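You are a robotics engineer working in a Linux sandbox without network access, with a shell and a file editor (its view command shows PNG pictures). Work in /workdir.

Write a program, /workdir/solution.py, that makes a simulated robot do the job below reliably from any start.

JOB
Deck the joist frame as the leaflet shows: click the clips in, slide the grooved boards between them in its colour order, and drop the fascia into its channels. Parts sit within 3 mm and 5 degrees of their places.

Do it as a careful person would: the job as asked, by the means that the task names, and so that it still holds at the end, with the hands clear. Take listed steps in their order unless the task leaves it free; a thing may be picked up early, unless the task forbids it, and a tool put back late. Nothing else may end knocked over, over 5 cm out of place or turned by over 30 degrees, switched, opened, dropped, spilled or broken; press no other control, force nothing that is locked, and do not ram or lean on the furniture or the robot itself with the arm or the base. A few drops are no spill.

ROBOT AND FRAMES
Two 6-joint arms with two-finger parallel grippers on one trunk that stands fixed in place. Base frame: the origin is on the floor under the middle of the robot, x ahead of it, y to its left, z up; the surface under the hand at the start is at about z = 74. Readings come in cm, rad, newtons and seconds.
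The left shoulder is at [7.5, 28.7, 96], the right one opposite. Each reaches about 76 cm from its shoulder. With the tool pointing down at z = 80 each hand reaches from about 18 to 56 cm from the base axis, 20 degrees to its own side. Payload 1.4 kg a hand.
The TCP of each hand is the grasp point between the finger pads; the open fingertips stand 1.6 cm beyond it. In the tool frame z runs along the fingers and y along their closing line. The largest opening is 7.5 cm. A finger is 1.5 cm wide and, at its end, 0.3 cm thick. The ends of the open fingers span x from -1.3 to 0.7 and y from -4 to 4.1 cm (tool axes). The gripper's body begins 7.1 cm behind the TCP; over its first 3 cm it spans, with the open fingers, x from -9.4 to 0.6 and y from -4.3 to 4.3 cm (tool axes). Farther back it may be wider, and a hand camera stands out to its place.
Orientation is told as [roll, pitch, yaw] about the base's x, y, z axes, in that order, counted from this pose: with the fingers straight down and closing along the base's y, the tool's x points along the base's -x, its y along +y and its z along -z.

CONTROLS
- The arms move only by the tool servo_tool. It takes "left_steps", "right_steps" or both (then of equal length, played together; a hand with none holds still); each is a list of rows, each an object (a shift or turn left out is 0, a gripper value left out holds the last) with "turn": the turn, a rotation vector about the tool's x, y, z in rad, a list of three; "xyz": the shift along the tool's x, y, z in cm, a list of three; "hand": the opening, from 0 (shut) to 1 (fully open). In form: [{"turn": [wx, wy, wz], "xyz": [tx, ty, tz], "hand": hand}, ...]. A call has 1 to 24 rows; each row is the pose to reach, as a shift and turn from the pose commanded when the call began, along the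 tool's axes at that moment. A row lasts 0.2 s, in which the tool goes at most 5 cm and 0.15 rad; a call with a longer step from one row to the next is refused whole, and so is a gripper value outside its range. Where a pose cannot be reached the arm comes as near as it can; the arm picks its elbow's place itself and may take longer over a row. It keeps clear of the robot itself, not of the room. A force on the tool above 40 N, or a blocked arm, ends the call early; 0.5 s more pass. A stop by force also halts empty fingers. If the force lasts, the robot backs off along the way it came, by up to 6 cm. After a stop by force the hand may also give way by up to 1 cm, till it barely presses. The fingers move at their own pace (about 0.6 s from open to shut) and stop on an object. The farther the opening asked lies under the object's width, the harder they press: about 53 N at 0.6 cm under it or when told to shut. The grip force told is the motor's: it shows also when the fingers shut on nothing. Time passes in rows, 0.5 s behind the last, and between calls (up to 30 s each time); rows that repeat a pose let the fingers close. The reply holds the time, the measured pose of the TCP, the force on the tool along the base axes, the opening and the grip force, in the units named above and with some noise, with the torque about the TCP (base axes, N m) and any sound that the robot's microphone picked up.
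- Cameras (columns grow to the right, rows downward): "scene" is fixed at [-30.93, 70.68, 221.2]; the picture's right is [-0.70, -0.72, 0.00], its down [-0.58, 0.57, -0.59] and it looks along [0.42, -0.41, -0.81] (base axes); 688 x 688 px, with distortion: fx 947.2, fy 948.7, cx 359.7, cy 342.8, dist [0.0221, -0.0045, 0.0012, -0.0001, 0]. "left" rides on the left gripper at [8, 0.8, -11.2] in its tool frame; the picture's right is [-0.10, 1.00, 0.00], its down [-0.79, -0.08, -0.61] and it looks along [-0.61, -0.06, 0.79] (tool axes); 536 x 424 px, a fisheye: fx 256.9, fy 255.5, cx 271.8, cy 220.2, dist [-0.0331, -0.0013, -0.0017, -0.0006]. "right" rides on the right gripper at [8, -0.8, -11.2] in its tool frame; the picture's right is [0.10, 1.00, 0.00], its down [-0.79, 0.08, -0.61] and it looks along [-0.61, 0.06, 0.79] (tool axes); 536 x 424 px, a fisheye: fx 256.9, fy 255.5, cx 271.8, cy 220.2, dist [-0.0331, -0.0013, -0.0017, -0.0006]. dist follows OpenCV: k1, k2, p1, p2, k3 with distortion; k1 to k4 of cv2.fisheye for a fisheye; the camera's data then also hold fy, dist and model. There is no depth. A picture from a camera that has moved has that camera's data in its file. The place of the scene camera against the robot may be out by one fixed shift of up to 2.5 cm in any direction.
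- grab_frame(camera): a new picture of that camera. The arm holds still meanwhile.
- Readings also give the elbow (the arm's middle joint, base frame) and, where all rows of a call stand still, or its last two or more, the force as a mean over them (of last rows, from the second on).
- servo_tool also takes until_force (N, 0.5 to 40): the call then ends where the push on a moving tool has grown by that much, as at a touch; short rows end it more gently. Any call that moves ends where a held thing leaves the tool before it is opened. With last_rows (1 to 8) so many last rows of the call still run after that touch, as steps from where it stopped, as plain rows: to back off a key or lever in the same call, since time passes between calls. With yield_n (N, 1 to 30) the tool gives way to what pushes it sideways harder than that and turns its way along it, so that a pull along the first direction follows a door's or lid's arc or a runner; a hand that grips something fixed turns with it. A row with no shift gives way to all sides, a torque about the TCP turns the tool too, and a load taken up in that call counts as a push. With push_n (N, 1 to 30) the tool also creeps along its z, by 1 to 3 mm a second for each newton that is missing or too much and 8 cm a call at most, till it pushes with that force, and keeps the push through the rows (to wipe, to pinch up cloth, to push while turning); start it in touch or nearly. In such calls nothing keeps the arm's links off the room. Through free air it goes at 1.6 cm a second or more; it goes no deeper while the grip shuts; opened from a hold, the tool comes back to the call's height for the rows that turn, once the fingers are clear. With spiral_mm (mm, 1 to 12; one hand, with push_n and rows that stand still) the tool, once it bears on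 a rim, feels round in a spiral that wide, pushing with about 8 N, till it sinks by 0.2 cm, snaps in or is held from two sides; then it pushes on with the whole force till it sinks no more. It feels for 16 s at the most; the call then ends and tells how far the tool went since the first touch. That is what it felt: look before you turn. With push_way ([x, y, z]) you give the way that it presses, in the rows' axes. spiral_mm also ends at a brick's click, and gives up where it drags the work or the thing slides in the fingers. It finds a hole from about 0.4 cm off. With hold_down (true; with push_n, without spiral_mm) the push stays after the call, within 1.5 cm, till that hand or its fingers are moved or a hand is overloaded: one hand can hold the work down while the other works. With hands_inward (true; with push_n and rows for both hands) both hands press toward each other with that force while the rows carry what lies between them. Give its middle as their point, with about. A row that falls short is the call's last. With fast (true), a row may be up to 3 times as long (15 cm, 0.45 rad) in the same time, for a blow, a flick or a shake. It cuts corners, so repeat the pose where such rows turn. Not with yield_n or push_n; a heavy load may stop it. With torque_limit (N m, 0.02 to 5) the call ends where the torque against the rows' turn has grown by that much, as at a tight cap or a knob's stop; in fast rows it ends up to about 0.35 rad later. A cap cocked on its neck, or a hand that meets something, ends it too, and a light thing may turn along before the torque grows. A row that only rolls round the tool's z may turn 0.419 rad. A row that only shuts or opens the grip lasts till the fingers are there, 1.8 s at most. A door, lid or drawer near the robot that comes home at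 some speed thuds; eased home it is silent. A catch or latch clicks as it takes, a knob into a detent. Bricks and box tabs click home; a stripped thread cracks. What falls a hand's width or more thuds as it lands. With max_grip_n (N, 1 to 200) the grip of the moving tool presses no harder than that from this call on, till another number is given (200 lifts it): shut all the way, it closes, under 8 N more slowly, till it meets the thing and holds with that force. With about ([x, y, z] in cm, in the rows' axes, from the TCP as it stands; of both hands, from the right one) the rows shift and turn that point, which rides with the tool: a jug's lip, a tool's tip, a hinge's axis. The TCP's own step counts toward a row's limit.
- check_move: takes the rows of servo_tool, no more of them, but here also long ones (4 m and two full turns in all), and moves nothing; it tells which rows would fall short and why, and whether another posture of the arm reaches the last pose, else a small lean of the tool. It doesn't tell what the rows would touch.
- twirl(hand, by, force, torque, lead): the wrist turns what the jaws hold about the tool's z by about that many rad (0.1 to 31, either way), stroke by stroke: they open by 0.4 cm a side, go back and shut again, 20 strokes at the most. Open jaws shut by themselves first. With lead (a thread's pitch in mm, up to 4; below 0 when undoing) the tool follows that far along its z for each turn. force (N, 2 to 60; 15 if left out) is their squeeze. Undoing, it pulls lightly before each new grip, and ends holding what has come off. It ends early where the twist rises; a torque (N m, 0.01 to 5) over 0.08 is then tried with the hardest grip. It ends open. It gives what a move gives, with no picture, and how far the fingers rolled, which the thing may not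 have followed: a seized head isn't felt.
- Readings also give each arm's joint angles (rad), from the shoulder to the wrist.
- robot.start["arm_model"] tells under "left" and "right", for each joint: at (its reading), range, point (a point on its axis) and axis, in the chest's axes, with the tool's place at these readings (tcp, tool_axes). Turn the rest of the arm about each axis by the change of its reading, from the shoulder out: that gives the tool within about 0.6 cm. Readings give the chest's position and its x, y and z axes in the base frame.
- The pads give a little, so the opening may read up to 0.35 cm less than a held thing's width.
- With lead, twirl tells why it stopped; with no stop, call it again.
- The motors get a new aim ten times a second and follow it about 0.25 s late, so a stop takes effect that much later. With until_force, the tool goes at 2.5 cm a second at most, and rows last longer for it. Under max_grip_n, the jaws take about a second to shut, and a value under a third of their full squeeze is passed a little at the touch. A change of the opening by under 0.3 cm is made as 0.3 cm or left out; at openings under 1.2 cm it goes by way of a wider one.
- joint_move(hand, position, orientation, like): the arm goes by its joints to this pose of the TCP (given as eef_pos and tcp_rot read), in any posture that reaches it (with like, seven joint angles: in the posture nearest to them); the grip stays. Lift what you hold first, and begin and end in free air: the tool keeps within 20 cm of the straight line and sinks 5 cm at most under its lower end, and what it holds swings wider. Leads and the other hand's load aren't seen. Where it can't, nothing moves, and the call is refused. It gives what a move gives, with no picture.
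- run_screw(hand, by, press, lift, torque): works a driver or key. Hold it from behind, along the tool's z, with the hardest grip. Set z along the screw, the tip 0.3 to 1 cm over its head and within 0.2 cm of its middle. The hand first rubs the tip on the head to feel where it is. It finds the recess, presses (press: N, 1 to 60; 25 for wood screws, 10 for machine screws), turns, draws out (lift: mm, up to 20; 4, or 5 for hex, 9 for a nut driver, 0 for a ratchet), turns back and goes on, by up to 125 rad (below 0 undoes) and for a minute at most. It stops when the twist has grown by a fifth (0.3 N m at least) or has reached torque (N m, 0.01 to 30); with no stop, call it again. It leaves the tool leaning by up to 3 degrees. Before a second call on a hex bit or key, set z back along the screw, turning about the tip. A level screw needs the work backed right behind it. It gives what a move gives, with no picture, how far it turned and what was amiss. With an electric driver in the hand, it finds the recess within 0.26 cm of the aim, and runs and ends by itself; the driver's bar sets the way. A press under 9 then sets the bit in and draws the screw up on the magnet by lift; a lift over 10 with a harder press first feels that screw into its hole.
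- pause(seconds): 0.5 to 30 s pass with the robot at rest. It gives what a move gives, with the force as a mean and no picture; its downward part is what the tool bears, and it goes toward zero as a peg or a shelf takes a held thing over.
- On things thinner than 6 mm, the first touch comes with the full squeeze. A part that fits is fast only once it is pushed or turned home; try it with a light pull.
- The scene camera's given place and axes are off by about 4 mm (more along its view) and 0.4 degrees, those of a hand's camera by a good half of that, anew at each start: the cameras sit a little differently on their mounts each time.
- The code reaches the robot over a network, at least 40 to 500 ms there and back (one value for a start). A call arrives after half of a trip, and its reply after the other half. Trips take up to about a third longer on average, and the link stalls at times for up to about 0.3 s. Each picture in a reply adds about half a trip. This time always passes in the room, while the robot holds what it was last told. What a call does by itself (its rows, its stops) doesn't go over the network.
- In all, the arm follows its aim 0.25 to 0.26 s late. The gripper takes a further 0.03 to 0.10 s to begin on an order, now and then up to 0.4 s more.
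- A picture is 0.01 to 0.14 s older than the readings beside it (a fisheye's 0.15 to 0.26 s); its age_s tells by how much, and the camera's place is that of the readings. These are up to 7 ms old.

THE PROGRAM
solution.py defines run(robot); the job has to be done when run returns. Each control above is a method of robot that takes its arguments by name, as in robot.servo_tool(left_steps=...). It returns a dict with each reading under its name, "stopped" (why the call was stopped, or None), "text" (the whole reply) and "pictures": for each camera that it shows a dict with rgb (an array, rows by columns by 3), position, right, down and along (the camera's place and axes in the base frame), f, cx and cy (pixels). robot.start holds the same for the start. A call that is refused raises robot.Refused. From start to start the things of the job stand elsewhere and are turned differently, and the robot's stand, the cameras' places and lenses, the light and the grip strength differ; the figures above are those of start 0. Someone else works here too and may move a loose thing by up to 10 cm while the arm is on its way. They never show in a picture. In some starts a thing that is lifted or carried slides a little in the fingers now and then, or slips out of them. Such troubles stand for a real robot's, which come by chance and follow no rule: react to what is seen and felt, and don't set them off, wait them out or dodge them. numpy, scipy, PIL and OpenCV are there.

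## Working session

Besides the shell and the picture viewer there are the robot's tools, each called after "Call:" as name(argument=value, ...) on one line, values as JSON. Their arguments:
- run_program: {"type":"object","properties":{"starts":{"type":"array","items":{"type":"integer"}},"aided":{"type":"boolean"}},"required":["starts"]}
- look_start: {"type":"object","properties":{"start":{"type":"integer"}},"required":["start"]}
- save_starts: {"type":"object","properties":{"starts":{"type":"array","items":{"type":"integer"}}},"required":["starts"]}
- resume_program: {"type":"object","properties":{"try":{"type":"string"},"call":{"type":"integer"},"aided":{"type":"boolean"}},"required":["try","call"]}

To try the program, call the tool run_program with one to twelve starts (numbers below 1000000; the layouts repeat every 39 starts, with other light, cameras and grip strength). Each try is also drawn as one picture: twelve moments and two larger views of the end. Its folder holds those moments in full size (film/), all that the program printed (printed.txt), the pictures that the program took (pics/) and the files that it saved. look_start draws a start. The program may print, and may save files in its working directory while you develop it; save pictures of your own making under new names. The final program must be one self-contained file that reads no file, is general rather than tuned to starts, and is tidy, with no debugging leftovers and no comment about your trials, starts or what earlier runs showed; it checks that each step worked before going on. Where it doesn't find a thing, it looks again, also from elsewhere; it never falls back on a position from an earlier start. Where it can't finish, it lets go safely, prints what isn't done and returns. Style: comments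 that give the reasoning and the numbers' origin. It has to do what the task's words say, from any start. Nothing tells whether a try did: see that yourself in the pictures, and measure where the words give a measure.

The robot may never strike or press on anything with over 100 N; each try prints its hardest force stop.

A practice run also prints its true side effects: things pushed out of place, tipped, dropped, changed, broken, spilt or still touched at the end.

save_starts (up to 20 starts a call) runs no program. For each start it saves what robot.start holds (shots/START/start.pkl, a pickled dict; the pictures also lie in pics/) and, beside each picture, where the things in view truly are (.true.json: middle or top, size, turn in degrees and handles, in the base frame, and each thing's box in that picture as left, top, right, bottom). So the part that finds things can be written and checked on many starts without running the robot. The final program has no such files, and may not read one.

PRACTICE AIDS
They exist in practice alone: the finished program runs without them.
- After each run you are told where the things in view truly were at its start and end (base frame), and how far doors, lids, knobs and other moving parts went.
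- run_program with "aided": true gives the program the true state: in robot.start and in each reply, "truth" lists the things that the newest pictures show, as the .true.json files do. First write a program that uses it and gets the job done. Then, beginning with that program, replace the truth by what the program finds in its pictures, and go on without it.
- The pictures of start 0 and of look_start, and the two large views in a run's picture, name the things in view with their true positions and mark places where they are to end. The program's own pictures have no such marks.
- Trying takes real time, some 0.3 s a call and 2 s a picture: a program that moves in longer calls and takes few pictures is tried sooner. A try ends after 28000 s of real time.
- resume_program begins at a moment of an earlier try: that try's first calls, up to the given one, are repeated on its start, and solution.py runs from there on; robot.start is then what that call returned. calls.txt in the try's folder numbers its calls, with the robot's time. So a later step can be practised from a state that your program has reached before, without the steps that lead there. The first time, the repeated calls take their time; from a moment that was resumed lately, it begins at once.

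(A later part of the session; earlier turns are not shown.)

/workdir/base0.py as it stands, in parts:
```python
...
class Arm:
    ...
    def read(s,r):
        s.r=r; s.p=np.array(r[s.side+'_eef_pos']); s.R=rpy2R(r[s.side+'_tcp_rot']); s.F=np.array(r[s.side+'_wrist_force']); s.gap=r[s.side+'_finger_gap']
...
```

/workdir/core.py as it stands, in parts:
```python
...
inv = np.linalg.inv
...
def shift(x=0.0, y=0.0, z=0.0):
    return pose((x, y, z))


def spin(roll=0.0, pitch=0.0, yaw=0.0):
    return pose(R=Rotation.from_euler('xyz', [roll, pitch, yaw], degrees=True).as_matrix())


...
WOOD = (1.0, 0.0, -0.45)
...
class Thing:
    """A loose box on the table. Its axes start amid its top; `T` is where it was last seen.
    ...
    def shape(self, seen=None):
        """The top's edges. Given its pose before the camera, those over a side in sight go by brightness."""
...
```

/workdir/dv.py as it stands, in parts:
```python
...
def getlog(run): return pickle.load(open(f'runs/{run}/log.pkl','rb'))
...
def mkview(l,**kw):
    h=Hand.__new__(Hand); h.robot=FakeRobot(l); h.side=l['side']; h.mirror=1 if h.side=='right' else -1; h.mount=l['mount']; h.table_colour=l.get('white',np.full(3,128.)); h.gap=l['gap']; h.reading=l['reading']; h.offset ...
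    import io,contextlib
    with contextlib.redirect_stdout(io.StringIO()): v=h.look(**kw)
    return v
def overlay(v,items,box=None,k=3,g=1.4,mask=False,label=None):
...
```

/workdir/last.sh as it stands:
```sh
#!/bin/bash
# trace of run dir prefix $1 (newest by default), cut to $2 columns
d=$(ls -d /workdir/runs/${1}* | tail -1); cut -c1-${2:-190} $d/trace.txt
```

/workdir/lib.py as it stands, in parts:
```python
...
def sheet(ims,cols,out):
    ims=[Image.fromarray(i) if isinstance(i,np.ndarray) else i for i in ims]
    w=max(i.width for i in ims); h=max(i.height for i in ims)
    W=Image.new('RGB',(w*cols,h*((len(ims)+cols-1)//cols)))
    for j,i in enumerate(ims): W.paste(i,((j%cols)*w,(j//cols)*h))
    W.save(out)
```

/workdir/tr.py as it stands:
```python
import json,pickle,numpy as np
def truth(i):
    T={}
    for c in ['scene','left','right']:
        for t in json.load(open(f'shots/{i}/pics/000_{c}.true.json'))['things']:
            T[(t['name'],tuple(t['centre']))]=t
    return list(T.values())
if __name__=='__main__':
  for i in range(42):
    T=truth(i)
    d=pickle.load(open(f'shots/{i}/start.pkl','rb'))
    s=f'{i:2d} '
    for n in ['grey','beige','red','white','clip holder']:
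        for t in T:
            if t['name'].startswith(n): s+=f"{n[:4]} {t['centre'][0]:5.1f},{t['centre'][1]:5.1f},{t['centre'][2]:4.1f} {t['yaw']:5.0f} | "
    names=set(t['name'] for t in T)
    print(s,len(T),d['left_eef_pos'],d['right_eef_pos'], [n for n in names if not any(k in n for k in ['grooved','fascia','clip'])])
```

```bash
cd /workdir; ./last.sh 022_start3 260 | sed -n '/HOP/,$p' | head -8; echo; ./last.sh 022_start11 190 | sed -n '/HOP/,$p' | grep -v "^   [lr] t=" | head -120
```

```text
HOP ('seat', (-2.5, 5.7)) left 30 (5.0, 9.6)
   l t=12.9 n=19 at [ 32.45 -11.4   86.94] lag [-0.11  1.81  2.76] F [-1.   4.5 -0.4] gap 1.71/0  ['left hand out of reach, approached as far as the arm can: row 15 (row 15: the arm would meet the other arm; short by 1.3 cm and 0.0 rad)']
Setback: the left arm was stopped on its way.
! 12.9 4.6 the left arm was stopped on its way
HOP ('seat', (-2.5, 5.7)) left 30 (5.0, 9.6)
   l t=14.6 n=4 at [ 32.49 -11.47  86.75] lag [-0.07  1.74  2.57] F [-0.5  0.9 -0.6] gap 1.71/0  ['left hand out of reach, approached as far as the arm can: row 1 (row 1: the arm would meet the other arm; short by 1.5 cm and 0.0 rad)']
Setback: the left arm was stopped on its way.
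! 14.6 4.6 the left arm was stopped on its way

HOP ('seat', (-2.5, 5.7)) right 30 (-5.0, 3.2)
   pic 4 right
   clip holder 1.00/104 like 0.88
   at [ 54.06 -34.86  76.  ] [0.   0.   1.05] twist [ 1.63 -1.84  0.26] moved [-0.09  0.17 -0.18] [-0.06 -0.41 -0.37]
   pic 5 right
   clip holder 1.00/89 like 0.85
   at [ 54.08 -34.78  76.  ] [0.   0.   1.19] twist [ 1.6  -1.89  0.26] moved [ 0.01  0.09 -0.02] [0.04 0.05 0.14]
  grasp off [-0.29 -0.08  1.59] [-179.99   30.07 -179.89]
   pic 6 right
   clip holder 1.00/93 like 0.84
   at [ 54.1  -34.74  76.  ] [0.  0.  1.1] twist [ 1.65 -1.97  0.26] moved [0.01 0.03 0.01] [-0.05  0.07 -0.08]
  held [1.14 0.   3.13] [180.   -30.09 180.  ] tip [-0.3   0.    1.59] [180.    30.09 180.  ]
   pic 7 right
   clip 0.98/50 moved [0.1  0.01 0.09] [ 0.21 -0.63  0.01]
   frame 0.97/294 offset [-0.23  0.25  0.21] twist [ 1.73 -0.98  0.2 ]
   pic 8 right
   clip 0.80/50 moved [ 0.01  0.   -0.01] [-0.01 -0.08 -0.12]
   frame 0.94/275 offset [-0.25  0.3   0.19] twist [ 1.83 -1.    0.28]
  over slot [-0.03  0.05  1.5 ] [0.61 0.36 0.03]
  in slot [0.02 0.03 0.18] [ 0.51  0.19 -0.04]
MARK  call 23 t 38.0
HOP ('slot', (-5.0, 3.2)) left 45 (5.0, 9.6)
   pic 9 left
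   frame 0.95/306 offset [-0.47 -0.5   0.6 ] twist [-1.84 -2.13 -2.05]
   pic 10 left
   frame 0.90/292 offset [-0.51 -0.51  0.6 ] twist [-1.85 -2.23 -1.98]
  grasp off [-0.3  -0.    1.56] [-179.69   45.31 -179.67]
   pic 11 left
   frame 0.90/282 offset [-0.57 -0.62  0.61] twist [-1.8  -2.26 -2.23]
  held [1.54 0.   2.89] [180.   -45.74 180.  ] tip [-0.27  0.    1.57] [180.    45.74 180.  ]
   pic 12 left
   clip 0.98/46 moved [ 0.09 -0.01  0.09] [-0.06 -1.74 -0.26]
   frame 0.97/177 offset [-0.54 -0.34  0.78] twist [-1.05 -2.61 -2.17]
   pic 13 left
   clip 0.93/46 moved [ 0.   -0.01 -0.03] [-0.18  0.04 -0.29]
   frame 0.95/191 offset [-0.51 -0.17  0.72] twist [-1.21 -2.77 -2.16]
  over slot [0.02 0.12 1.52] [ 0.14 -0.04 -0.72]
   pic 14 left
   clip 0.96/46 moved [ 0.04 -0.    0.02] [ 0.06 -0.95 -0.32]
   frame 0.94/190 offset [-0.47 -0.13  0.77] twist [-1.23 -2.88 -2.04]
  over slot [0.07 0.09 1.7 ] [ 0.13 -0.87 -0.85]
  in slot [ 0.14 -0.02  0.23] [-0.04 -1.1  -0.83]
MARK  call 47 t 79.3
HOP ('seat', (-2.5, 1.9)) right 50 (5.0, 3.2)
   pic 15 right
   clip holder 1.00/102 like 0.89
   at [ 53.87 -34.84  76.  ] [0.   0.   1.45] twist [ 0.94 -2.    0.31] moved [-0.39  0.06 -0.63] [0.91 0.98 0.36]
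   pic 16 right
   clip holder 0.00/104 like 0.09
Setback: the clip holder is not where it was.
! 84.7 90.5 the clip holder is not where it was
   pic 17 right
   frame 0.99/273 offset [0.08 0.26 0.26] twist [ 1.65 -2.3   0.23]
   clip holder 1.00/126 like 0.93
   clip holder 0.53/146 like 0.86
   clip holder 1.00/126 like 0.93
   clip holder 0.50/130 like 0.87
spotted clip holder [ 54.16 -35.05  76.  ] [0.   0.   1.93]
HOP ('seat', (-2.5, 1.9)) right 50 (5.0, 3.2)
   pic 18 right
   clip holder 1.00/104 like 0.89
   at [ 54.18 -34.89  76.  ] [0.   0.   1.41] twist [ 0.93 -2.03  0.24] moved [ 0.08  0.28 -0.44] [ 0.71 -0.29 -0.52]
   pic 19 right
   clip holder 0.02/98 like 0.15
Setback: the clip holder is not where it was.
! 84.7 102.8 the clip holder is not where it was
   pic 20 right
   frame 0.99/271 offset [0.1  0.3  0.26] twist [ 1.6  -2.21  0.26]
   clip holder 1.00/126 like 0.94
   clip holder 0.56/146 like 0.88
   clip holder 1.00/126 like 0.94
   clip holder 0.57/129 like 0.96
spotted clip holder [ 54.12 -35.04  76.  ] [0.   0.   1.96]
HOP ('seat', (-2.5, 1.9)) right 50 (5.0, 3.2)
   pic 21 right
   clip holder 1.00/104 like 0.89
   at [ 54.21 -34.84  76.  ] [0.   0.   1.42] twist [ 0.95 -2.07  0.27] moved [ 0.12  0.31 -0.49] [ 0.65 -0.16 -0.54]
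   pic 22 right
   clip holder 0.00/104 like 0.09
Setback: the clip holder is not where it was.
! 84.7 115.1 the clip holder is not where it was
   pic 23 right
   frame 0.99/271 offset [0.04 0.34 0.32] twist [ 1.52 -2.18  0.21]
   clip holder 1.00/126 like 0.93
   clip holder 0.58/146 like 0.86
   clip holder 1.00/126 like 0.93
   clip holder 0.58/129 like 0.94
spotted clip holder [ 54.06 -35.07  76.  ] [0.   0.   1.94]
HOP ('seat', (-2.5, 1.9)) right 50 (5.0, 3.2)
   pic 24 right
   clip holder 1.00/104 like 0.88
   at [ 54.16 -34.82  76.  ] [0.   0.   1.37] twist [ 1.   -2.07  0.22] moved [ 0.12  0.33 -0.4 ] [ 0.52 -0.12 -0.57]
   pic 25 right
   clip holder 0.02/102 like 0.11
Setback: the clip holder is not where it was.
! 84.7 127.5 the clip holder is not where it was
Not done: the clips, the grey board, the beige board, the red board, the fascia.
! ['the clips', 'the grey board', 'the beige board', 'the red board', 'the fascia']
```

```bash
cd /workdir && ./last.sh 022_start21 190 | sed -n '/HOP/,$p' | grep -v "^   [lr] t=" | head -50
```

```text
HOP ('seat', (-2.5, -1.9)) right 35 (5.0, 9.6)
   pic 4 right
   clip holder 0.97/104 like 0.85
   at [ 52.18 -36.15  76.  ] [  0.     0.   -26.91] twist [ 1.37  0.81 -0.87] moved [-0.03 -0.39  0.11] [-0.78 -0.34 -0.43]
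   pic 5 right
   clip holder 0.95/96 like 0.71
   at [ 52.13 -36.1   76.  ] [  0.     0.   -26.67] twist [ 1.25  0.84 -0.87] moved [-0.07  0.04  0.  ] [0.12 0.02 0.24]
  grasp off [-0.13 -0.09  1.49] [-179.88   35.18  179.36]
   pic 6 right
   clip holder 0.63/99 like 0.27
Setback: the clip holder is not where it was.
! 3.0 21.0 the clip holder is not where it was
   pic 7 right
   frame 0.99/322 offset [ 0.02 -0.06 -0.19] twist [ 0.54  0.79 -0.9 ]
   clip holder 1.00/128 like 0.96
   clip holder 0.55/137 like 0.94
   clip holder 0.58/136 like 0.92
   clip holder 0.48/122 like 0.93
spotted clip holder [ 52.34 -35.96  76.  ] [  0.     0.   -26.39]
HOP ('seat', (-2.5, -1.9)) right 35 (5.0, 9.6)
   pic 8 right
   clip holder 1.00/105 like 0.84
   at [ 52.16 -36.12  76.  ] [  0.     0.   -26.71] twist [ 1.28  0.98 -0.9 ] moved [ 0.02 -0.35  0.04] [-0.57 -0.49 -0.31]
   pic 9 right
   clip holder 0.85/95 like 0.81
   at [ 52.17 -36.02  76.  ] [  0.     0.   -26.59] twist [ 1.17  0.9  -0.9 ] moved [-0.06  0.11  0.01] [0.06 0.11 0.11]
  grasp off [-0.25 -0.01  1.69] [-179.83   34.94  179.85]
   pic 10 right
   clip holder 0.67/96 like 0.59
Setback: the clip holder is not where it was.
! 3.0 35.2 the clip holder is not where it was
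   pic 11 right
   frame 1.00/322 offset [ 0.01 -0.07 -0.17] twist [ 0.5   0.83 -0.98]
   clip holder 1.00/129 like 0.96
   clip holder 0.59/132 like 0.93
   clip holder 0.55/135 like 0.91
   clip holder 0.55/127 like 0.95
spotted clip holder [ 52.33 -35.98  76.  ] [  0.     0.   -26.48]
HOP ('seat', (-2.5, -1.9)) right 35 (5.0, 9.6)
   pic 12 right
   clip holder 1.00/104 like 0.80
   at [ 52.18 -36.18  76.  ] [  0.     0.   -26.88] twist [ 1.27  0.88 -0.97] moved [ 0.04 -0.39  0.08] [-0.66 -0.39 -0.4 ]
   pic 13 right
   clip holder 0.90/96 like 0.72
   at [ 52.15 -36.06  76.  ] [  0.    0.  -26.9] twist [ 1.29  0.79 -0.97] moved [-0.09  0.08 -0.01] [-0.06  0.07 -0.02]
  grasp off [-0.3  -0.02  1.47] [179.93  35.16 179.97]
   pic 14 right
   clip holder 0.63/99 like 0.19
Setback: the clip holder is not where it was.
! 3.0 50.6 the clip holder is not where it was
```

```bash
cd /workdir && cat > f2.py <<'EOF'
from dv import *
ims=[]
for run,i,(x,y,yaw) in [('022_start11',15,(53.87,-34.84,1.45)),('022_start11',16,(53.87,-34.84,1.45)),('022_start21',5,(52.13,-36.1,-26.67)),('022_start21',6,(52.13,-36.1,-26.67))]:
    l=getlog(run)[i]; v=mkview(l); cam=l['pose']@l['mount']
    th=Thing('clip holder', (10, 16, 2), WOOD, (-0.05, 0.19, 0.33))
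    g=inv(cam)@shift(x,y,76)@spin(yaw=yaw)
    print(v.rgb.reshape(-1,3).mean(0), l['white'])
    ims.append(overlay(v,[(th.shape(g),g)],(20,0,516,400),1.4,g=1.0,label=f'{run} {i}'))
sheet(ims,2,'v/a.png')
EOF
python f2.py
```

```text
[135.33 110.4   75.01] [162.66 149.84 129.62]
[132.18 108.48  74.91] [162.66 149.84 129.62]
[102.67  89.39  68.55] [132.35 123.73 106.44]
[113.61  99.2   76.6 ] [132.35 123.73 106.44]
```

View /workdir/v/a.png

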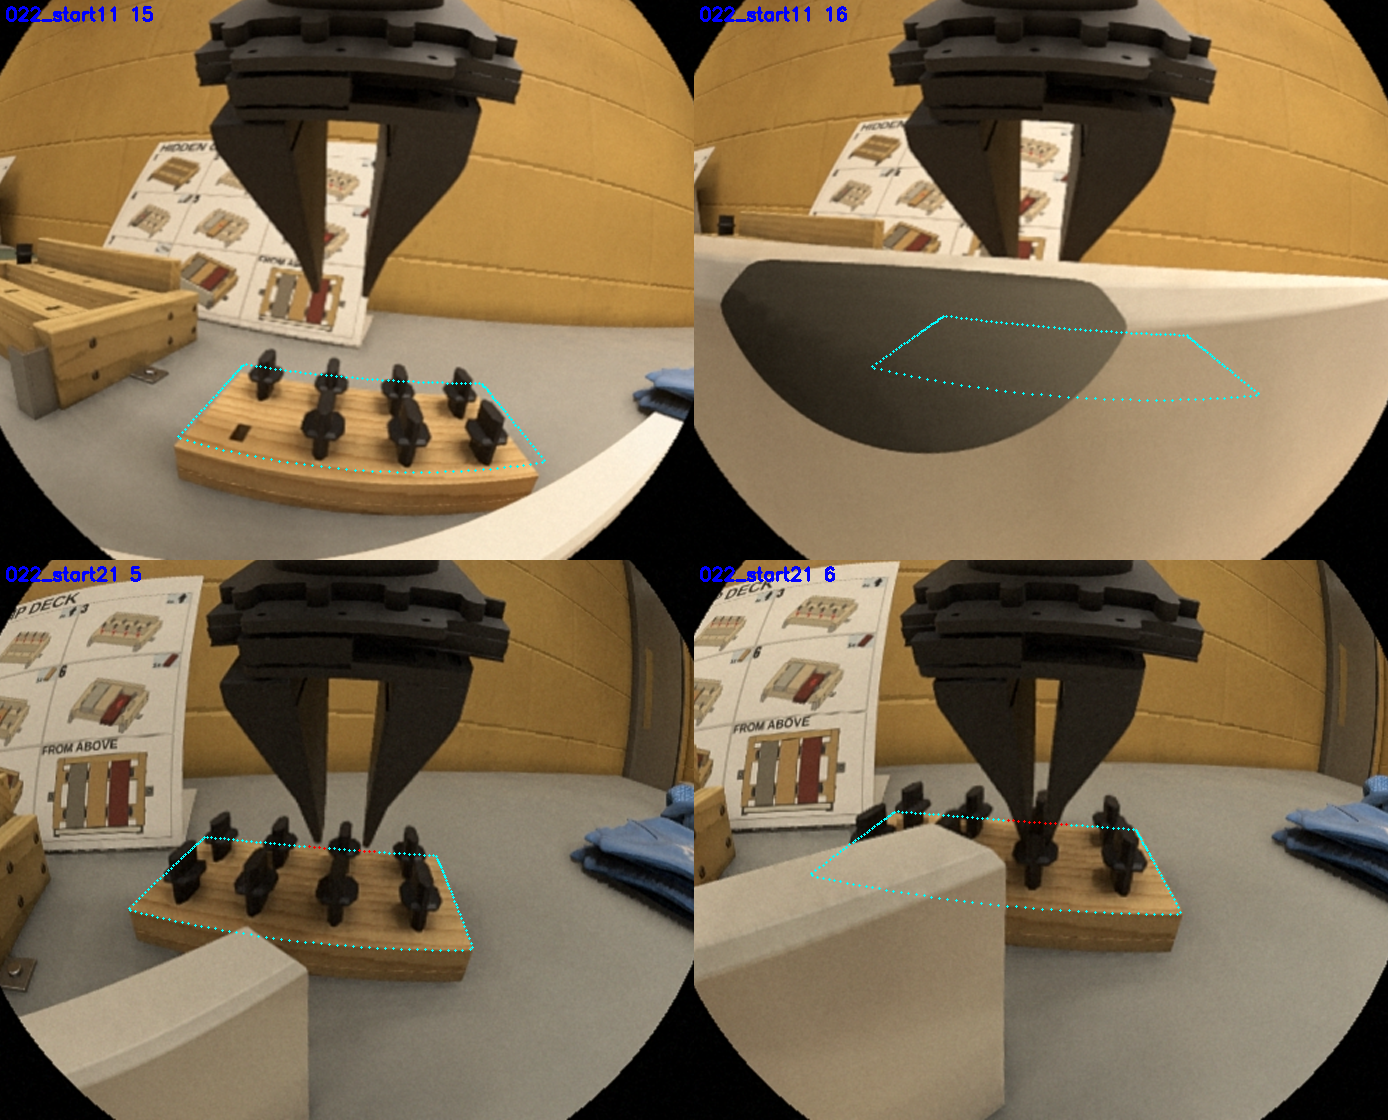

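```bash
cd /workdir && ./last.sh 022_start15 230 | grep -n "HOP\|snap\|MARK\|FETCH\|RELOC\|Setback\|heard" | cut -c1-250 | sed -e 's/lag \[[^]]*\] //' | head -70
```

```text
34:HOP ('seat', (-2.5, 5.7)) right 30 (5.0, 9.6)
66:   r t=34.5 n=24 at [47.73  4.69 82.25] F [-2.4 -3.  -1.9] gap 0.55/56 {'until_force': 22} ['heard: snap', "stopped in row 13 (right hand): the force on the tool changed by as much as was asked; the command
69:MARK  call 26 t 37.6
70:HOP ('seat', (-2.5, 1.9)) right 30 (5.0, 3.2)
102:   r t=63.1 n=24 at [47.49 -1.6  82.29] F [ 1.6  1.7 -0.6] gap 0.55/57 {'until_force': 22} ['heard: snap', "stopped in row 11 (right hand): the force on the tool changed by as much as was asked; the command
105:MARK  call 46 t 66.3
106:HOP ('seat', (-2.5, -1.9)) right 30 (5.0, -3.2)
148:   r t=109.3 n=24 at [47.72 -8.13 82.27] F [ 0.9 -0.6 -0.3] gap 0.55/57 {'until_force': 22} ['heard: snap', "stopped in row 10 (right hand): the force on the tool changed by as much as was asked; the comman
151:MARK  call 69 t 112.4
152:HOP ('seat', (-2.5, -5.7)) right 30 (5.0, -9.6)
184:   r t=136.8 n=24 at [ 47.77 -14.51  82.42] F [-2.1 -1.  -2.1] gap 0.55/57 {'until_force': 22} ['heard: snap', "stopped in row 9 (right hand): the force on the tool changed by as much as was asked; the comm
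187:MARK  call 89 t 139.9
188:HOP ('seat', (2.5, 5.7)) right 30 (-5.0, 9.6)
222:   r t=161.5 n=24 at [37.65  4.77 82.21] F [-0.6  0.3  2.9] gap 0.55/57 {'until_force': 22} ['heard: snap', "stopped in row 10 (right hand): the force on the tool changed by as much as was asked; the comman
225:MARK  call 108 t 164.7
226:HOP ('seat', (2.5, 1.9)) right 30 (-5.0, 3.2)
255:   r t=186.1 n=24 at [37.72 -1.71 82.41] F [ 0.  -0.7  1.8] gap 0.55/57 {'until_force': 22} ['heard: snap', "stopped in row 9 (right hand): the force on the tool changed by as much as was asked; the command
258:MARK  call 125 t 189.0
259:HOP ('seat', (2.5, -1.9)) right 30 (-5.0, -3.2)
311:   r t=236.9 n=24 at [37.68 -8.15 82.28] F [ 1.7  1.  -4.4] gap 0.55/57 {'until_force': 22} ['heard: snap', "stopped in row 7 (right hand): the force on the tool changed by as much as was asked; the command
314:MARK  call 155 t 240.0
315:HOP ('seat', (2.5, -5.7)) right 30 (-5.0, -9.6)
349:   r t=261.1 n=24 at [ 37.78 -14.43  82.47] F [ 0.3 -1.2 -2. ] gap 0.55/57 {'until_force': 22} ['heard: snap', "stopped in row 6 (right hand): the force on the tool changed by as much as was asked; the comm
352:MARK  call 174 t 264.3
353:MARK the clips call 174 t 264.3
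380:RELOCATE fascia right 3 [-21.  -27.    2.5] [ 0.  0. 90.]
401:FETCH grey board left 0 (2.2, 0) (np.float64(2.5000000000000258), 0)
493:FETCH beige board left 0 (2.2, 0) (np.float64(2.5000000000000258), 0)
555:   l t=418.7 n=9 at [29.11 -5.26 80.67] F [ 1.7 -1.5  2.1] gap 5.56/56  ['heard: pop']
589:   l t=440.1 n=9 at [29.19 -5.21 80.55] F [ 0.2 -0.4  3.8] gap 5.56/57  ['heard: pop']
592:Setback: the beige board does not enter the far clips.
613:FETCH beige board left 0 (2.2, 0) (np.float64(2.5000000000000258), 0)
687:FETCH red board right 0 (2.2, 0) (np.float64(2.5000000000000258), 0)
689:Setback: the right arm was stopped on its way.
699:FETCH red board right 0 (2.2, 0) (np.float64(2.5000000000000258), 0)
701:Setback: the right arm was stopped on its way.
711:FETCH red board right 0 (2.2, 0) (np.float64(2.5000000000000258), 0)
713:Setback: the right arm was stopped on its way.
723:FETCH red board right 0 (2.2, 0) (np.float64(2.5000000000000258), 0)
725:Setback: the right arm was stopped on its way.
```

```bash
cd /workdir && ./last.sh 022_start15 200 | sed -n '106,150p' | grep -v "pic \|frame " | sed -e 's/lag \[[^]]*\] //' ; echo ....; ./last.sh 022_start15 200 | sed -n '414,468p;505,592p;687,688p' | grep -v "pic \|frame "
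```

```text
HOP ('seat', (-2.5, -1.9)) right 30 (5.0, -3.2)
   r t=71.0 n=17 at [ 36.43 -35.96  84.  ] F [0.1 0.  1. ] gap 1.65/0  
   clip holder 1.00/124 like 0.89
   at [ 38.3  -32.91  76.  ] [ 0.    0.   27.51] twist [ 0.89  2.72 -2.51] moved [ 0.07 -0.63 -0.11] [-2.65 -0.79  0.09]
   r t=72.7 n=5 at [ 36.42 -36.    81.  ] F [-0.2 -1.   0.7] gap 1.65/0  
   clip holder 1.00/111 like 0.84
   at [ 38.26 -32.86  76.  ] [ 0.    0.   27.68] twist [ 1.08  2.63 -2.5 ] moved [-0.04  0.05  0.04] [-0.12  0.17  0.17]
   r t=74.0 n=3 at [ 36.34 -36.04  79.15] F [0.2 0.  0.9] gap 1.65/0  
  grasp off [-0.38 -0.02  1.47] [ 179.9    30.56 -179.98]
   r t=75.3 n=3 at [ 36.41 -35.94  79.22] F [0.  0.2 0.6] gap 0.55/57  
   clip holder 1.00/113 like 0.84
   at [ 38.27 -32.81  76.  ] [ 0.   0.  27.6] twist [ 1.11  2.57 -2.5 ] moved [ 0.02  0.03 -0.02] [ 0.    0.07 -0.08]
  held [1.15 0.   3.08] [180.   -30.69 180.  ] tip [-0.29  0.    1.55] [180.    30.69 180.  ]
   r t=77.2 n=6 at [ 36.14 -35.92  81.63] F [-0.1 -0.2 -0.1] gap 0.55/57  
   r t=81.0 n=16 at [47.67 -8.22 86.65] F [ 0.  -0.6  0.3] gap 0.55/57  
   clip 0.98/50 moved [ 0.1  -0.01  0.08] [-0.07 -1.34  0.  ]
   r t=82.5 n=4 at [47.69 -8.07 83.83] F [-0.1  0.3  0.1] gap 0.55/57  
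   clip 0.85/48 moved [ 0.  0. -0.] [ 0.09 -0.42 -0.03]
  over slot [-0.07  0.08  1.68] [-0.26 -0.51 -0.35]
   r t=84.7 n=8 at [48.1  -7.6  83.37] F [-1.8 -0.1  7.5] gap 0.55/57  
   r t=101.5 n=2 at [47.96 -7.55 83.42] F [2.1 2.1 5.2] gap 0.55/57 {'push_n': 3, 'spiral_mm': 4} ['the right tool went since the first touch: [-0.01, -0.05, 0.0]']
  in slot [0.51 0.64 1.31] [ 2.15 -4.98 -1.23]
   r t=102.5 n=2 at [47.3  -7.95 83.46] F [ 0.2 -0.9 -0.3] gap 0.55/57  
   r t=103.4 n=2 at [46.76 -8.25 83.58] F [-5.5 -3.4  0.2] gap 0.55/57  
   clip 0.92/48 moved [ 0.01  0.01 -0.01] [ 0.11  0.35 -0.06]
  over slot [-1.07 -0.22  1.42] [-0.48  2.42  0.18]
   r t=104.7 n=3 at [47.69 -8.22 83.83] F [-1.5 -0.7  0.9] gap 0.55/56  
   clip 0.79/48 moved [ 0.01  0.   -0.03] [-0.01  0.29  0.07]
  over slot [-0.07 -0.01  1.56] [-0.03  0.92  0.16]
   r t=106.8 n=7 at [47.78 -8.05 82.36] F [-1.1  0.3  3.1] gap 0.55/57  
  in slot [0.07 0.05 0.14] [0.16 0.46 0.05]
   r t=109.3 n=24 at [47.72 -8.13 82.27] F [ 0.9 -0.6 -0.3] gap 0.55/57 {'until_force': 22} ['heard: snap', "stopped in row 10 (right hand): the force on the tool changed by as
   r t=110.7 n=3 at [47.58 -8.2  82.24] F [-1.1  0.   0.2] gap 1.65/0  
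   r t=112.4 n=6 at [47.08 -8.43 85.25] F [-0.3 -0.6 -0.1] gap 1.65/0  
....
   l t=309.2 n=4 at [45.35 18.05 77.83] lag [-0.66  0.66 -1.  ] F [ 4.1 -1.  -2.3] gap 5.57/58  
   l t=313.2 n=17 at [18.78  1.63 84.08] lag [-0.27  0.15  0.15] F [ 0.5 -0.6 -1.6] gap 5.57/57  
POST 0.058 apart 6.1 [ -2. -19.  17.] lean 20 yaw 40
   r t=320.4 n=10 at [ 41.41 -17.71  95.68] lag [ 0.08 -0.2  -0.32] F [-1.3 -0.2 -0.8] gap 1.46/0  
   watch 0.87/113 off [ 0.49 -0.19  0.07] [-0.33 -1.76 -0.9 ]
   l t=322.4 n=5 at [20.37  1.91 81.47] lag [-0.44  0.49 -0.05] F [-1.7  1.1 -1.8] gap 5.57/57  
   l t=323.3 n=2 at [20.67  1.39 81.6 ] lag [-0.31  0.38 -0.1 ] F [-0.6  0.1 -1.6] gap 5.57/57  
   watch 0.79/112 off [-0.12 -0.07  0.04] [-0.04 -0.1  -0.12]
  nose [-7.28 -0.24  0.65] [ 0.06 -0.37 -0.06]
   l t=324.7 n=2 at [20.74  1.44 81.6 ] lag [-0.22  0.18 -0.05] F [-0.3 -0.1 -1.5] gap 5.57/57  
   l t=325.7 n=2 at [20.56  1.85 81.31] lag [-0.3   0.4  -0.26] F [-0.1 -1.  -1.6] gap 5.57/57  
   watch 0.74/113 off [-0.06 -0.05  0.03] [-0.1  -0.1  -0.27]
  nose [-7.45  0.16  0.33] [ 0.35 -0.18 -0.22]
   l t=327.0 n=2 at [20.58  1.79 81.45] lag [-0.43  0.5  -0.39] F [-1.1  0.1 -2. ] gap 5.57/57  
   l t=327.9 n=2 at [20.77  1.6  81.66] lag [-0.37  0.38 -0.32] F [-0.8  0.6 -2.4] gap 5.57/57  
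   watch 0.81/113 off [ 0.01 -0.07  0.04] [-0.13 -0.03 -0.06]
  nose [-7.22 -0.21  0.77] [-0.   -0.38 -0.4 ]
  nose [-7.22 -0.21  0.77] [-0.   -0.38 -0.4 ]
  nose [-7.22 -0.21  0.77] [-0.   -0.38 -0.4 ]
   l t=333.7 n=24 at [23.76  1.44 81.02] lag [-0.16  0.22  0.41] F [-1.8  0.6  0.3] gap 5.57/57  
  nose [-4.21 -0.41  0.38] [-0.27 -1.3  -0.53]
  nose [-4.21 -0.41  0.38] [-0.27 -1.3  -0.53]
   l t=335.9 n=8 at [29.89  1.48 81.09] lag [-0.24  0.25  0.48] F [-2.4  1.1  2.2] gap 5.57/57  
   watch 0.84/112 off [-0.1   0.25 -0.21] [0.36 0.17 0.44]
  nose [ 1.82 -0.04  0.13] [-0.03 -0.84 -0.07]
  miss [0. 0. 0.] [ 0.03 -1.36  0.07]
   l t=337.2 n=2 at [29.88  1.35 81.03] lag [-0.21  0.13  0.59] F [ 0.1 -0.4  4.2] gap 5.57/57  
   watch 0.85/105 off [ 0.03  0.16 -0.07] [0.19 0.07 0.21]
  nose [1.85 0.06 0.15] [-0.12 -1.35  0.3 ]
  miss [0. 0. 0.] [ 0.13 -0.85 -0.3 ]
   l t=338.6 n=2 at [29.85  1.34 80.99] lag [-0.22  0.09  0.66] F [0.8 0.2 4.7] gap 5.57/56  
   watch 0.87/108 off [0.04 0.03 0.01] [ 0.2  -0.07 -0.01]
  nose [1.88 0.03 0.24] [ 0.49 -1.81  0.04]
  miss [0. 0. 0.] [-0.49 -0.39 -0.05]
  nose [1.88 0.03 0.24] [ 0.49 -1.81  0.04]
   l t=343.9 n=22 at [33.76  1.56 81.13] lag [-0.05  0.31  0.6 ] F [-2.5  1.5  1. ] gap 5.57/57  
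  nose [5.75 0.23 0.04] [ 0.76 -0.55 -0.05]
  nose [5.75 0.23 0.04] [ 0.76 -0.55 -0.05]
   l t=345.1 n=3 at [33.77  1.5  80.75] lag [-0.04  0.25  0.22] F [-0.5  0.7  0.5] gap 6.17/0  
   l t=346.9 n=6 at [31.94  1.56 84.05] lag [ 0.13  0.31 -0.48] F [ 1.2 -0.4 -0.8] gap 6.17/0  
   l t=348.4 n=5 at [29.08  1.82 85.14] lag [-0.06  0.33 -0.34] F [ 2.3 -0.3 -0.2] gap 3.37/0  
   l t=374.9 n=3 at [45.59 29.58 75.79] lag [-0.43  0.41 -0.15] F [0.  0.1 0.2] gap 5.56/57  
   l t=376.3 n=4 at [45.06 29.57 77.99] lag [-0.96  0.4  -0.95] F [ 0.1  0.3 -2.1] gap 5.56/57  
   l t=381.3 n=22 at [18.8  -4.64 83.8 ] lag [-0.19  0.28  0.01] F [ 0.1  0.7 -1.4] gap 5.56/57  
POST 0.049 apart 4.6 [  2. -15.  13.] lean 20 yaw 40
   r t=388.9 n=10 at [ 45.12 -20.38  91.86] lag [-0.22 -0.48 -0.14] F [-1.2 -0.4 -1.1] gap 1.46/0  
   watch 0.87/106 off [ 0.38 -0.1  -0.27] [ 0.41 -0.96  1.1 ]
   l t=390.7 n=4 at [20.59 -4.72 81.66] lag [-0.21  0.25 -0.1 ] F [-2.   3.3 -1.5] gap 5.56/57  
   watch 0.83/108 off [-0.12 -0.07  0.1 ] [-0.24  0.44  0.05]
  nose [-7.44 -0.04  0.64] [-0.14  0.    0.27]
  nose [-7.44 -0.04  0.64] [-0.14  0.    0.27]
  nose [-7.44 -0.04  0.64] [-0.14  0.    0.27]
   l t=396.5 n=24 at [23.5  -4.62 80.91] lag [-0.3   0.35  0.39] F [-1.2  1.2  1.3] gap 5.56/57  
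  nose [-4.52  0.04  0.01] [ 0.25 -0.46  0.14]
  nose [-4.52  0.04  0.01] [ 0.25 -0.46  0.14]
   l t=398.7 n=8 at [30.14 -4.74 81.03] lag [-0.18  0.22  0.51] F [-1.7  1.8  1.8] gap 5.56/57  
   watch 0.84/101 off [-0.08  0.11 -0.04] [ 0.56 -0.48 -0.82]
  nose [ 2.08 -0.09  0.27] [ 0.53 -1.34 -0.68]
  miss [0. 0. 0.] [-0.54 -0.85  0.67]
   l t=400.1 n=2 at [30.16 -4.78 81.  ] lag [-0.14  0.25  0.58] F [-0.4 -0.6  2.6] gap 5.56/57  
   watch 0.81/101 off [-0.03  0.02 -0.05] [ 0.13 -0.37 -0.49]
  nose [ 2.09 -0.1   0.3 ] [ 0.33 -1.94 -0.83]
  miss [0. 0. 0.] [-0.33 -0.26  0.82]
  nose [ 2.09 -0.1   0.3 ] [ 0.33 -1.94 -0.83]
   l t=405.4 n=22 at [32.44 -4.64 81.36] lag [-1.39  0.39  0.74] F [-10.5   6.    2.7] gap 5.56/57  
  nose [ 4.2   0.13 -0.5 ] [ 1.07  2.47 -0.59]
   l t=407.6 n=8 at [31.99 -4.95 81.14] lag [1.69 0.08 0.72] F [ 5.1 -1.4  4.5] gap 5.56/57  
  nose [ 3.98 -0.17  1.14] [-0.86 -4.53 -0.28]
   l t=409.0 n=4 at [29.76 -4.92 81.1 ] lag [1.44 0.11 0.68] F [ 2.6 -0.1  4.7] gap 5.56/57  
   watch 0.87/101 off [ 0.29  0.07 -0.55] [-0.05  4.06 -1.37]
  nose [ 1.97 -0.31  0.24] [-0.14 -1.5  -1.87]
  miss [0. 0. 0.] [ 0.09 -1.7   1.88]
   l t=410.9 n=4 at [29.71 -5.18 80.9 ] lag [1.41 0.15 0.75] F [ 1.8 -0.2  4.5] gap 5.56/57  
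   watch 0.90/103 off [ 0.02  0.09 -0.03] [-0.07  0.37  0.25]
  nose [ 1.97 -0.    0.4 ] [-0.18 -2.76  0.  ]
  miss [0. 0. 0.] [ 0.18 -0.44  0.01]
  nose [ 1.97 -0.    0.4 ] [-0.18 -2.76  0.  ]
   l t=416.3 n=22 at [30.65 -4.97 81.7 ] lag [-1.31  0.36  1.15] F [-6.6  2.4  3.9] gap 5.56/57  
  nose [ 2.48  0.25 -1.22] [0.48 6.25 0.05]
   l t=418.7 n=9 at [29.11 -5.26 80.67] lag [0.81 0.07 0.52] F [ 1.7 -1.5  2.1] gap 5.56/56  ['heard: pop']
  nose [ 1.32 -0.04 -0.28] [-0.11 -1.1   0.16]
   l t=419.6 n=2 at [29.27 -5.16 80.71] lag [0.29 0.17 0.56] F [-1.6  0.8  2.1] gap 5.56/57  
   watch 0.91/97 off [-0.18 -0.05  0.38] [-0.18 -2.96  1.15]
  nose [1.38 0.22 0.42] [-0.14 -3.49  1.44]
  miss [0. 0. 0.] [ 0.09  1.99 -1.43]
   l t=421.3 n=3 at [29.26 -4.97 80.95] lag [0.26 0.15 0.51] F [-2.   1.5  2.5] gap 5.56/56  
   watch 0.87/101 off [-0.04 -0.13  0.07] [-0.02 -0.34 -0.27]
  nose [ 1.3  -0.07  0.27] [ 0.08 -1.91 -0.  ]
  miss [0. 0. 0.] [-0.08  0.41 -0.  ]
  nose [ 1.3  -0.07  0.27] [ 0.08 -1.91 -0.  ]
   l t=426.7 n=22 at [32.32 -4.72 81.36] lag [-0.99  0.4   0.74] F [-5.9  3.1  3.5] gap 5.56/56  
  nose [ 4.19  0.07 -0.47] [ 1.02  2.4  -0.55]
   l t=429.3 n=10 at [30.46 -5.06 81.09] lag [1.46 0.06 0.65] F [ 2.1 -0.6  4.3] gap 5.56/57  
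  nose [ 2.54 -0.25  0.87] [-0.42 -3.63 -0.26]
   l t=430.2 n=2 at [29.87 -5.1  81.1 ] lag [1.41 0.03 0.66] F [ 1.5 -0.3  2.9] gap 5.56/57  
   watch 0.89/100 off [ 0.17  0.18 -0.37] [-0.01  1.85 -0.91]
  nose [ 2.07 -0.23  0.21] [-0.27 -1.67 -1.18]
  miss [0. 0. 0.] [ 0.22 -2.33  1.19]
   l t=432.2 n=4 at [29.72 -5.25 80.82] lag [1.29 0.07 0.74] F [ 0.9 -0.4  3.7] gap 5.56/57  
   watch 0.87/100 off [ 0.02  0.01 -0.03] [-0.31  0.31  0.1 ]
  nose [ 2.   -0.02  0.47] [-0.36 -3.62  0.19]
  miss [0. 0. 0.] [ 0.36 -0.38 -0.17]
  nose [ 2.   -0.02  0.47] [-0.36 -3.62  0.19]
   l t=437.7 n=22 at [30.88 -4.97 81.74] lag [-1.2   0.34  1.2 ] F [-9.3  6.9  2.8] gap 5.56/57  
  nose [ 2.7   0.21 -1.24] [ 0.24  6.14 -0.11]
   l t=440.1 n=9 at [29.19 -5.21 80.55] lag [0.76 0.11 0.47] F [ 0.2 -0.4  3.8] gap 5.56/57  ['heard: pop']
  nose [ 1.45 -0.08 -0.04] [-0.27 -2.75 -0.19]
   l t=443.1 n=14 at [17.62 -4.69 79.63] lag [ 0.93  0.64 -0.45] F [ 2.7 -4.5 -4. ] gap 5.56/57  ["left hand out of reach, approached as far as the arm can: row 12 (row 12: the arm would meet the robo
Setback: the beige board does not enter the far clips.
FETCH red board right 0 (2.2, 0) (np.float64(2.5000000000000258), 0)
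   r t=537.0 n=19 at [23.42  8.25 87.34] lag [ 0.86 -2.66  5.24] F [-0.8 -2.1 -0.8] gap 7.08/0  ['right hand out of reach, approached as far as the arm can: row 13 (row 13: the arm would meet the othe
```

```bash
cd /workdir && for r in runs/011_start4 runs/010_start4 runs/022_start15 runs/022_start11; do echo $r; grep -h "over slot\|in slot\|spiral" $r/trace.txt | sed -e 's/.*spiral_mm.*touch:/   SPIRAL/' | awk '/over slot/{o=$0; n++; next} /SPIRAL/{s=$0; next} /in slot/{print n, o, s, $0; s=""; n=0}' | cut -c1-170; done; python - <<'EOF'
import json,glob
f=glob.glob('/workdir/shots/15/pics/*scene*.true.json')
print(open(f[0]).read()[:900])
EOF
```

```text
runs/011_start4
1   over slot [-0.04  0.02  1.55] [-0.3  -0.74  0.2 ]    in slot [0.22 0.03 0.16] [-0.25 -1.03  0.16]
1   over slot [0.03 0.07 1.52] [ 0.07 -1.1  -0.43]    in slot [0.17 0.02 0.13] [-0.08 -1.27 -0.51]
1   over slot [-0.05  0.07  1.49] [-0.22  0.22  0.09]    in slot [0.09 0.08 0.13] [-0.22 -0.01  0.08]
1   over slot [0.04 0.08 1.7 ] [ 0.28 -0.98 -0.81]    in slot [ 0.12 -0.03  0.14] [ 0.08 -1.1  -0.86]
3   over slot [ 0.09 -0.02  1.68] [ 0.08 -0.03  0.19]    in slot [ 0.02 -0.01  0.2 ] [-0.19  0.2   0.07]
1   over slot [0.04 0.06 1.55] [ 0.56 -0.47  0.68]    in slot [0.05 0.07 0.18] [ 0.38 -0.7   0.53]
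1   over slot [-0.03 -0.06  1.24] [-0.22 -1.06 -0.03]    in slot [0.1  0.06 0.53] [ 0.14 -1.57 -0.13]
1   over slot [0.06 0.02 1.76] [-0.03 -1.24 -0.41]    in slot [0.09 0.04 0.16] [-0.13 -1.24 -0.46]
3   over slot [-0.1   0.25  1.79] [ 0.14 -0.62  0.48]    SPIRAL [0.01, -0.03, -0.02]']   in slot [0.31 0.87 1.08] [ 4.15 -4.75 -0.94]
3   over slot [-0.08 -0.02  1.21] [0.01 0.27 0.09]    in slot [0.09 0.05 0.13] [ 0.6  -0.42  0.06]
1   over slot [ 0.04 -0.06  1.58] [ 0.18  0.62 -0.27]    in slot [0.02 0.04 0.21] [ 0.38  0.5  -0.15]
1   over slot [0.   0.08 1.54] [-0.13 -1.31  0.89]    SPIRAL [-0.07, -0.05, -0.88]', 'stopped in row 2 (right hand): it sank and bears again, or is held from two sides; t
runs/010_start4
3   over slot [-0.11  0.1   1.71] [ 0.4  1.2 -0. ]    SPIRAL [-0.28, 0.02, -0.05]']   in slot [0.04 0.   0.16] [ 0.29 -3.06 -1.15]
3   over slot [0.03 0.09 1.62] [ 0.04  0.01 -0.09]    SPIRAL [0.0, -0.06, -0.03]']   in slot [ 0.1  -0.    0.11] [ 1.23 -0.68 -0.37]
2   over slot [ 0.11 -0.03  0.5 ] [-0.44  0.09 -0.16]    SPIRAL [-0.04, -0.02, -0.02]']   in slot [ 0.12 -0.03  0.25] [ 1.08 -2.33 -0.23]
runs/022_start15
1   over slot [ 0.08 -0.06  1.54] [-0.46 -0.82 -0.01]    in slot [ 0.15 -0.01  0.17] [-0.36 -0.82 -0.07]
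1   over slot [-0.04  0.09  1.54] [ 0.09 -1.41 -0.06]    in slot [0.03 0.08 0.22] [-0.01 -1.64 -0.17]
1   over slot [-0.07  0.08  1.68] [-0.26 -0.51 -0.35]    SPIRAL [-0.01, -0.05, 0.0]']   in slot [0.51 0.64 1.31] [ 2.15 -4.98 -1.23]
2   over slot [-0.07 -0.01  1.56] [-0.03  0.92  0.16]    in slot [0.07 0.05 0.14] [0.16 0.46 0.05]
1   over slot [0.06 0.03 1.54] [-0.14  0.72  0.11]    in slot [0.03 0.08 0.09] [-0.14  0.49  0.11]
2   over slot [-0.04  0.04  1.61] [-0.32  0.17 -0.17]    in slot [-0.01  0.1   0.15] [-0.32  0.17 -0.17]
1   over slot [ 0.1  -0.    1.58] [-0.03  0.72 -0.08]    in slot [0.06 0.07 0.14] [ 0.07  0.61 -0.02]
2   over slot [ 0.02 -0.03  1.65] [-0.24 -0.07 -0.11]    SPIRAL [0.08, -0.01, 0.0]']   in slot [0.7  0.37 1.3 ] [ 1.9  -3.29  0.96]
2   over slot [ 0.04 -0.05  1.63] [-0.22  0.06 -0.21]    in slot [0.04 0.01 0.16] [-0.12 -0.05 -0.21]
2   over slot [ 0.02 -0.03  1.61] [-0.84 -0.06 -0.06]    in slot [0.08 0.02 0.19] [-0.84 -0.18  0.06]
runs/022_start11
1   over slot [-0.03  0.05  1.5 ] [0.61 0.36 0.03]    in slot [0.02 0.03 0.18] [ 0.51  0.19 -0.04]
2   over slot [0.07 0.09 1.7 ] [ 0.13 -0.87 -0.85]    in slot [ 0.14 -0.02  0.23] [-0.04 -1.1  -0.83]
{"time_s": 0.0, "things": [{"name": "grey grooved board", "centre": [52.3, 16.8, 75.2], "size": [5.6, 17.0, 2.5], "yaw": -98.0, "tilt": 0, "foot_top_z": [74.0, 76.5], "box": [149, 381, 238, 454]}, {"name": "beige grooved board", "centre": [52.1, 29.4, 75.2], "size": [5.6, 17.0, 2.5], "yaw": -89.0, "tilt": 0, "foot_top_z": [74.0, 76.5], "box": [103, 434, 201, 505]}, {"name": "red grooved board", "centre": [25.5, 16.5, 75.2], "size": [5.6, 17.0, 2.5], "yaw": -30.0, "tilt": 0, "foot_top_z": [74.0, 76.5], "box": [267, 443, 353, 516]}, {"name": "white fascia board", "centre": [20.8, -22.6, 77.7], "size":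 [25.6, 1.6, 7.5], "yaw": -100.0, "tilt": 0, "foot_top_z": [74.0, 81.5], "box": [399, 280, 486, 384]}, {"name": "black deck clip", "centre": [33.5, -28.6, 76.6], "size": [1.9, 2.6, 3.7], "yaw": -63.0, "tilt": 0, "foot_top_z": [74.8, 78.4], "box": [394, 283, 406, 293]}, {"name": "black deck cli
```

```bash
cd /workdir && cat plan.py lay.py | cut -c1-220
```

```text
from lay import *
import core,time,sys
class R:
    def __init__(s,i): s.start=pickle.load(open(f'shots/{i}/start.pkl','rb'))
def mkroom(i):
    room=Room(R(i)); room.frame=frame_of(i)[0] if i!=38 else shift(53.3,0,79); D=things(i)
    for k,t in dict(grey=room.grey,beige=room.beige,red=room.red,white=room.fascia,clip=room.holder).items(): t.T=D.get(k)
    return room
def lean(T): return round(np.degrees(np.arccos(-T[2,2])))
def fake(p,out):
    def pick(way,flip): out.append(f'{way[0].side[0]}{lean(p.grasps[way[1]][1])}/{way[1]}')
    def put(spot): out.append(f'->{(inv(p.room.frame)@spot)[:2,3].round()}@{heading(spot):.0f}'); p.thing.T=spot
    p.pick,p.put=pick,put
if __name__=='__main__':
  import io,contextlib
  for i in range(39):
    room=mkroom(i); out=[]; t0=time.time()
    with contextlib.redirect_stdout(io.StringIO()):
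      try:
        F=Porter(room,room.fascia,FASCIA_GRASPS); fake(F,out)
        goal=F.ways([room.frame@shift(-9.4,0,2.5)@spin(yaw=90),room.frame@shift(-9.4,0,8)@spin(yaw=90)],but=['frame'])
        if distance_to_box(apply(room.fascia.T,room.fascia.shape().points),room.frame,FEED_STRIP).min()<2: out.append('F:'); F.relocate(goal,[FEED_STRIP])
        for b,l in zip((room.grey,room.beige,room.red),LANES):
            d=Decker(room,b,l); fake(d.porter,out); out.append('|'); d.porter.fetch(d.feeding_ways()); b.T=None
        out.append('| F'); F.fetch(goal)
      except Setback as e: out.append(str(e))
    print(i,room.frame[:2,3],' '.join(out),f'{time.time()-t0:.0f}s')
from core import *
from tr import truth
import json
out=pickle.load(open('co2.pkl','rb')); fp=pickle.load(open('fpos.pkl','rb'))
def frame_of(i):
    x,y=(out[i,'left'][1][:2,3] if (i,'left') in out else fp[i])
    return shift(round((x-43.3)/5)*5+43.3,round(y/5)*5,79),(i,'left') in out,(x,y)
def things(i):
    D={}
    for t in truth(i):
        for k in ('grey groo','beige groo','red groo','white fas','clip hol'):
            if t['name'].startswith(k): D[k.split()[0]]=shift(*t['centre'][:2],t['foot_top_z'][1])@spin(yaw=t['yaw']+(0 if k[0]=='w' else 90))
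    return D
if __name__=='__main__':
  for i in range(39):
    F,ok,xy=frame_of(i); D=things(i)
    pts=np.array([(x,y,0) for x in np.linspace(-12.8,12.8,60) for y in (-.8,.8)])
    P=apply(inv(F)@D['white'],pts)
    d=distance_to_box(P*(1,1,0),np.eye(4),((-25,-7),(-9.2,9.2),(-1,1))).min()
    d2=distance_to_box(P*(1,1,0),np.eye(4),((-38,-25),(-9.2,9.2),(-1,1))).min()
    print(i,F[:2,3],ok,np.array(xy),'fascia to lanes',round(d,1),round(d2,1), {k:(inv(F)@v)[:2,3].round(0).tolist() for k,v in D.items()})
```

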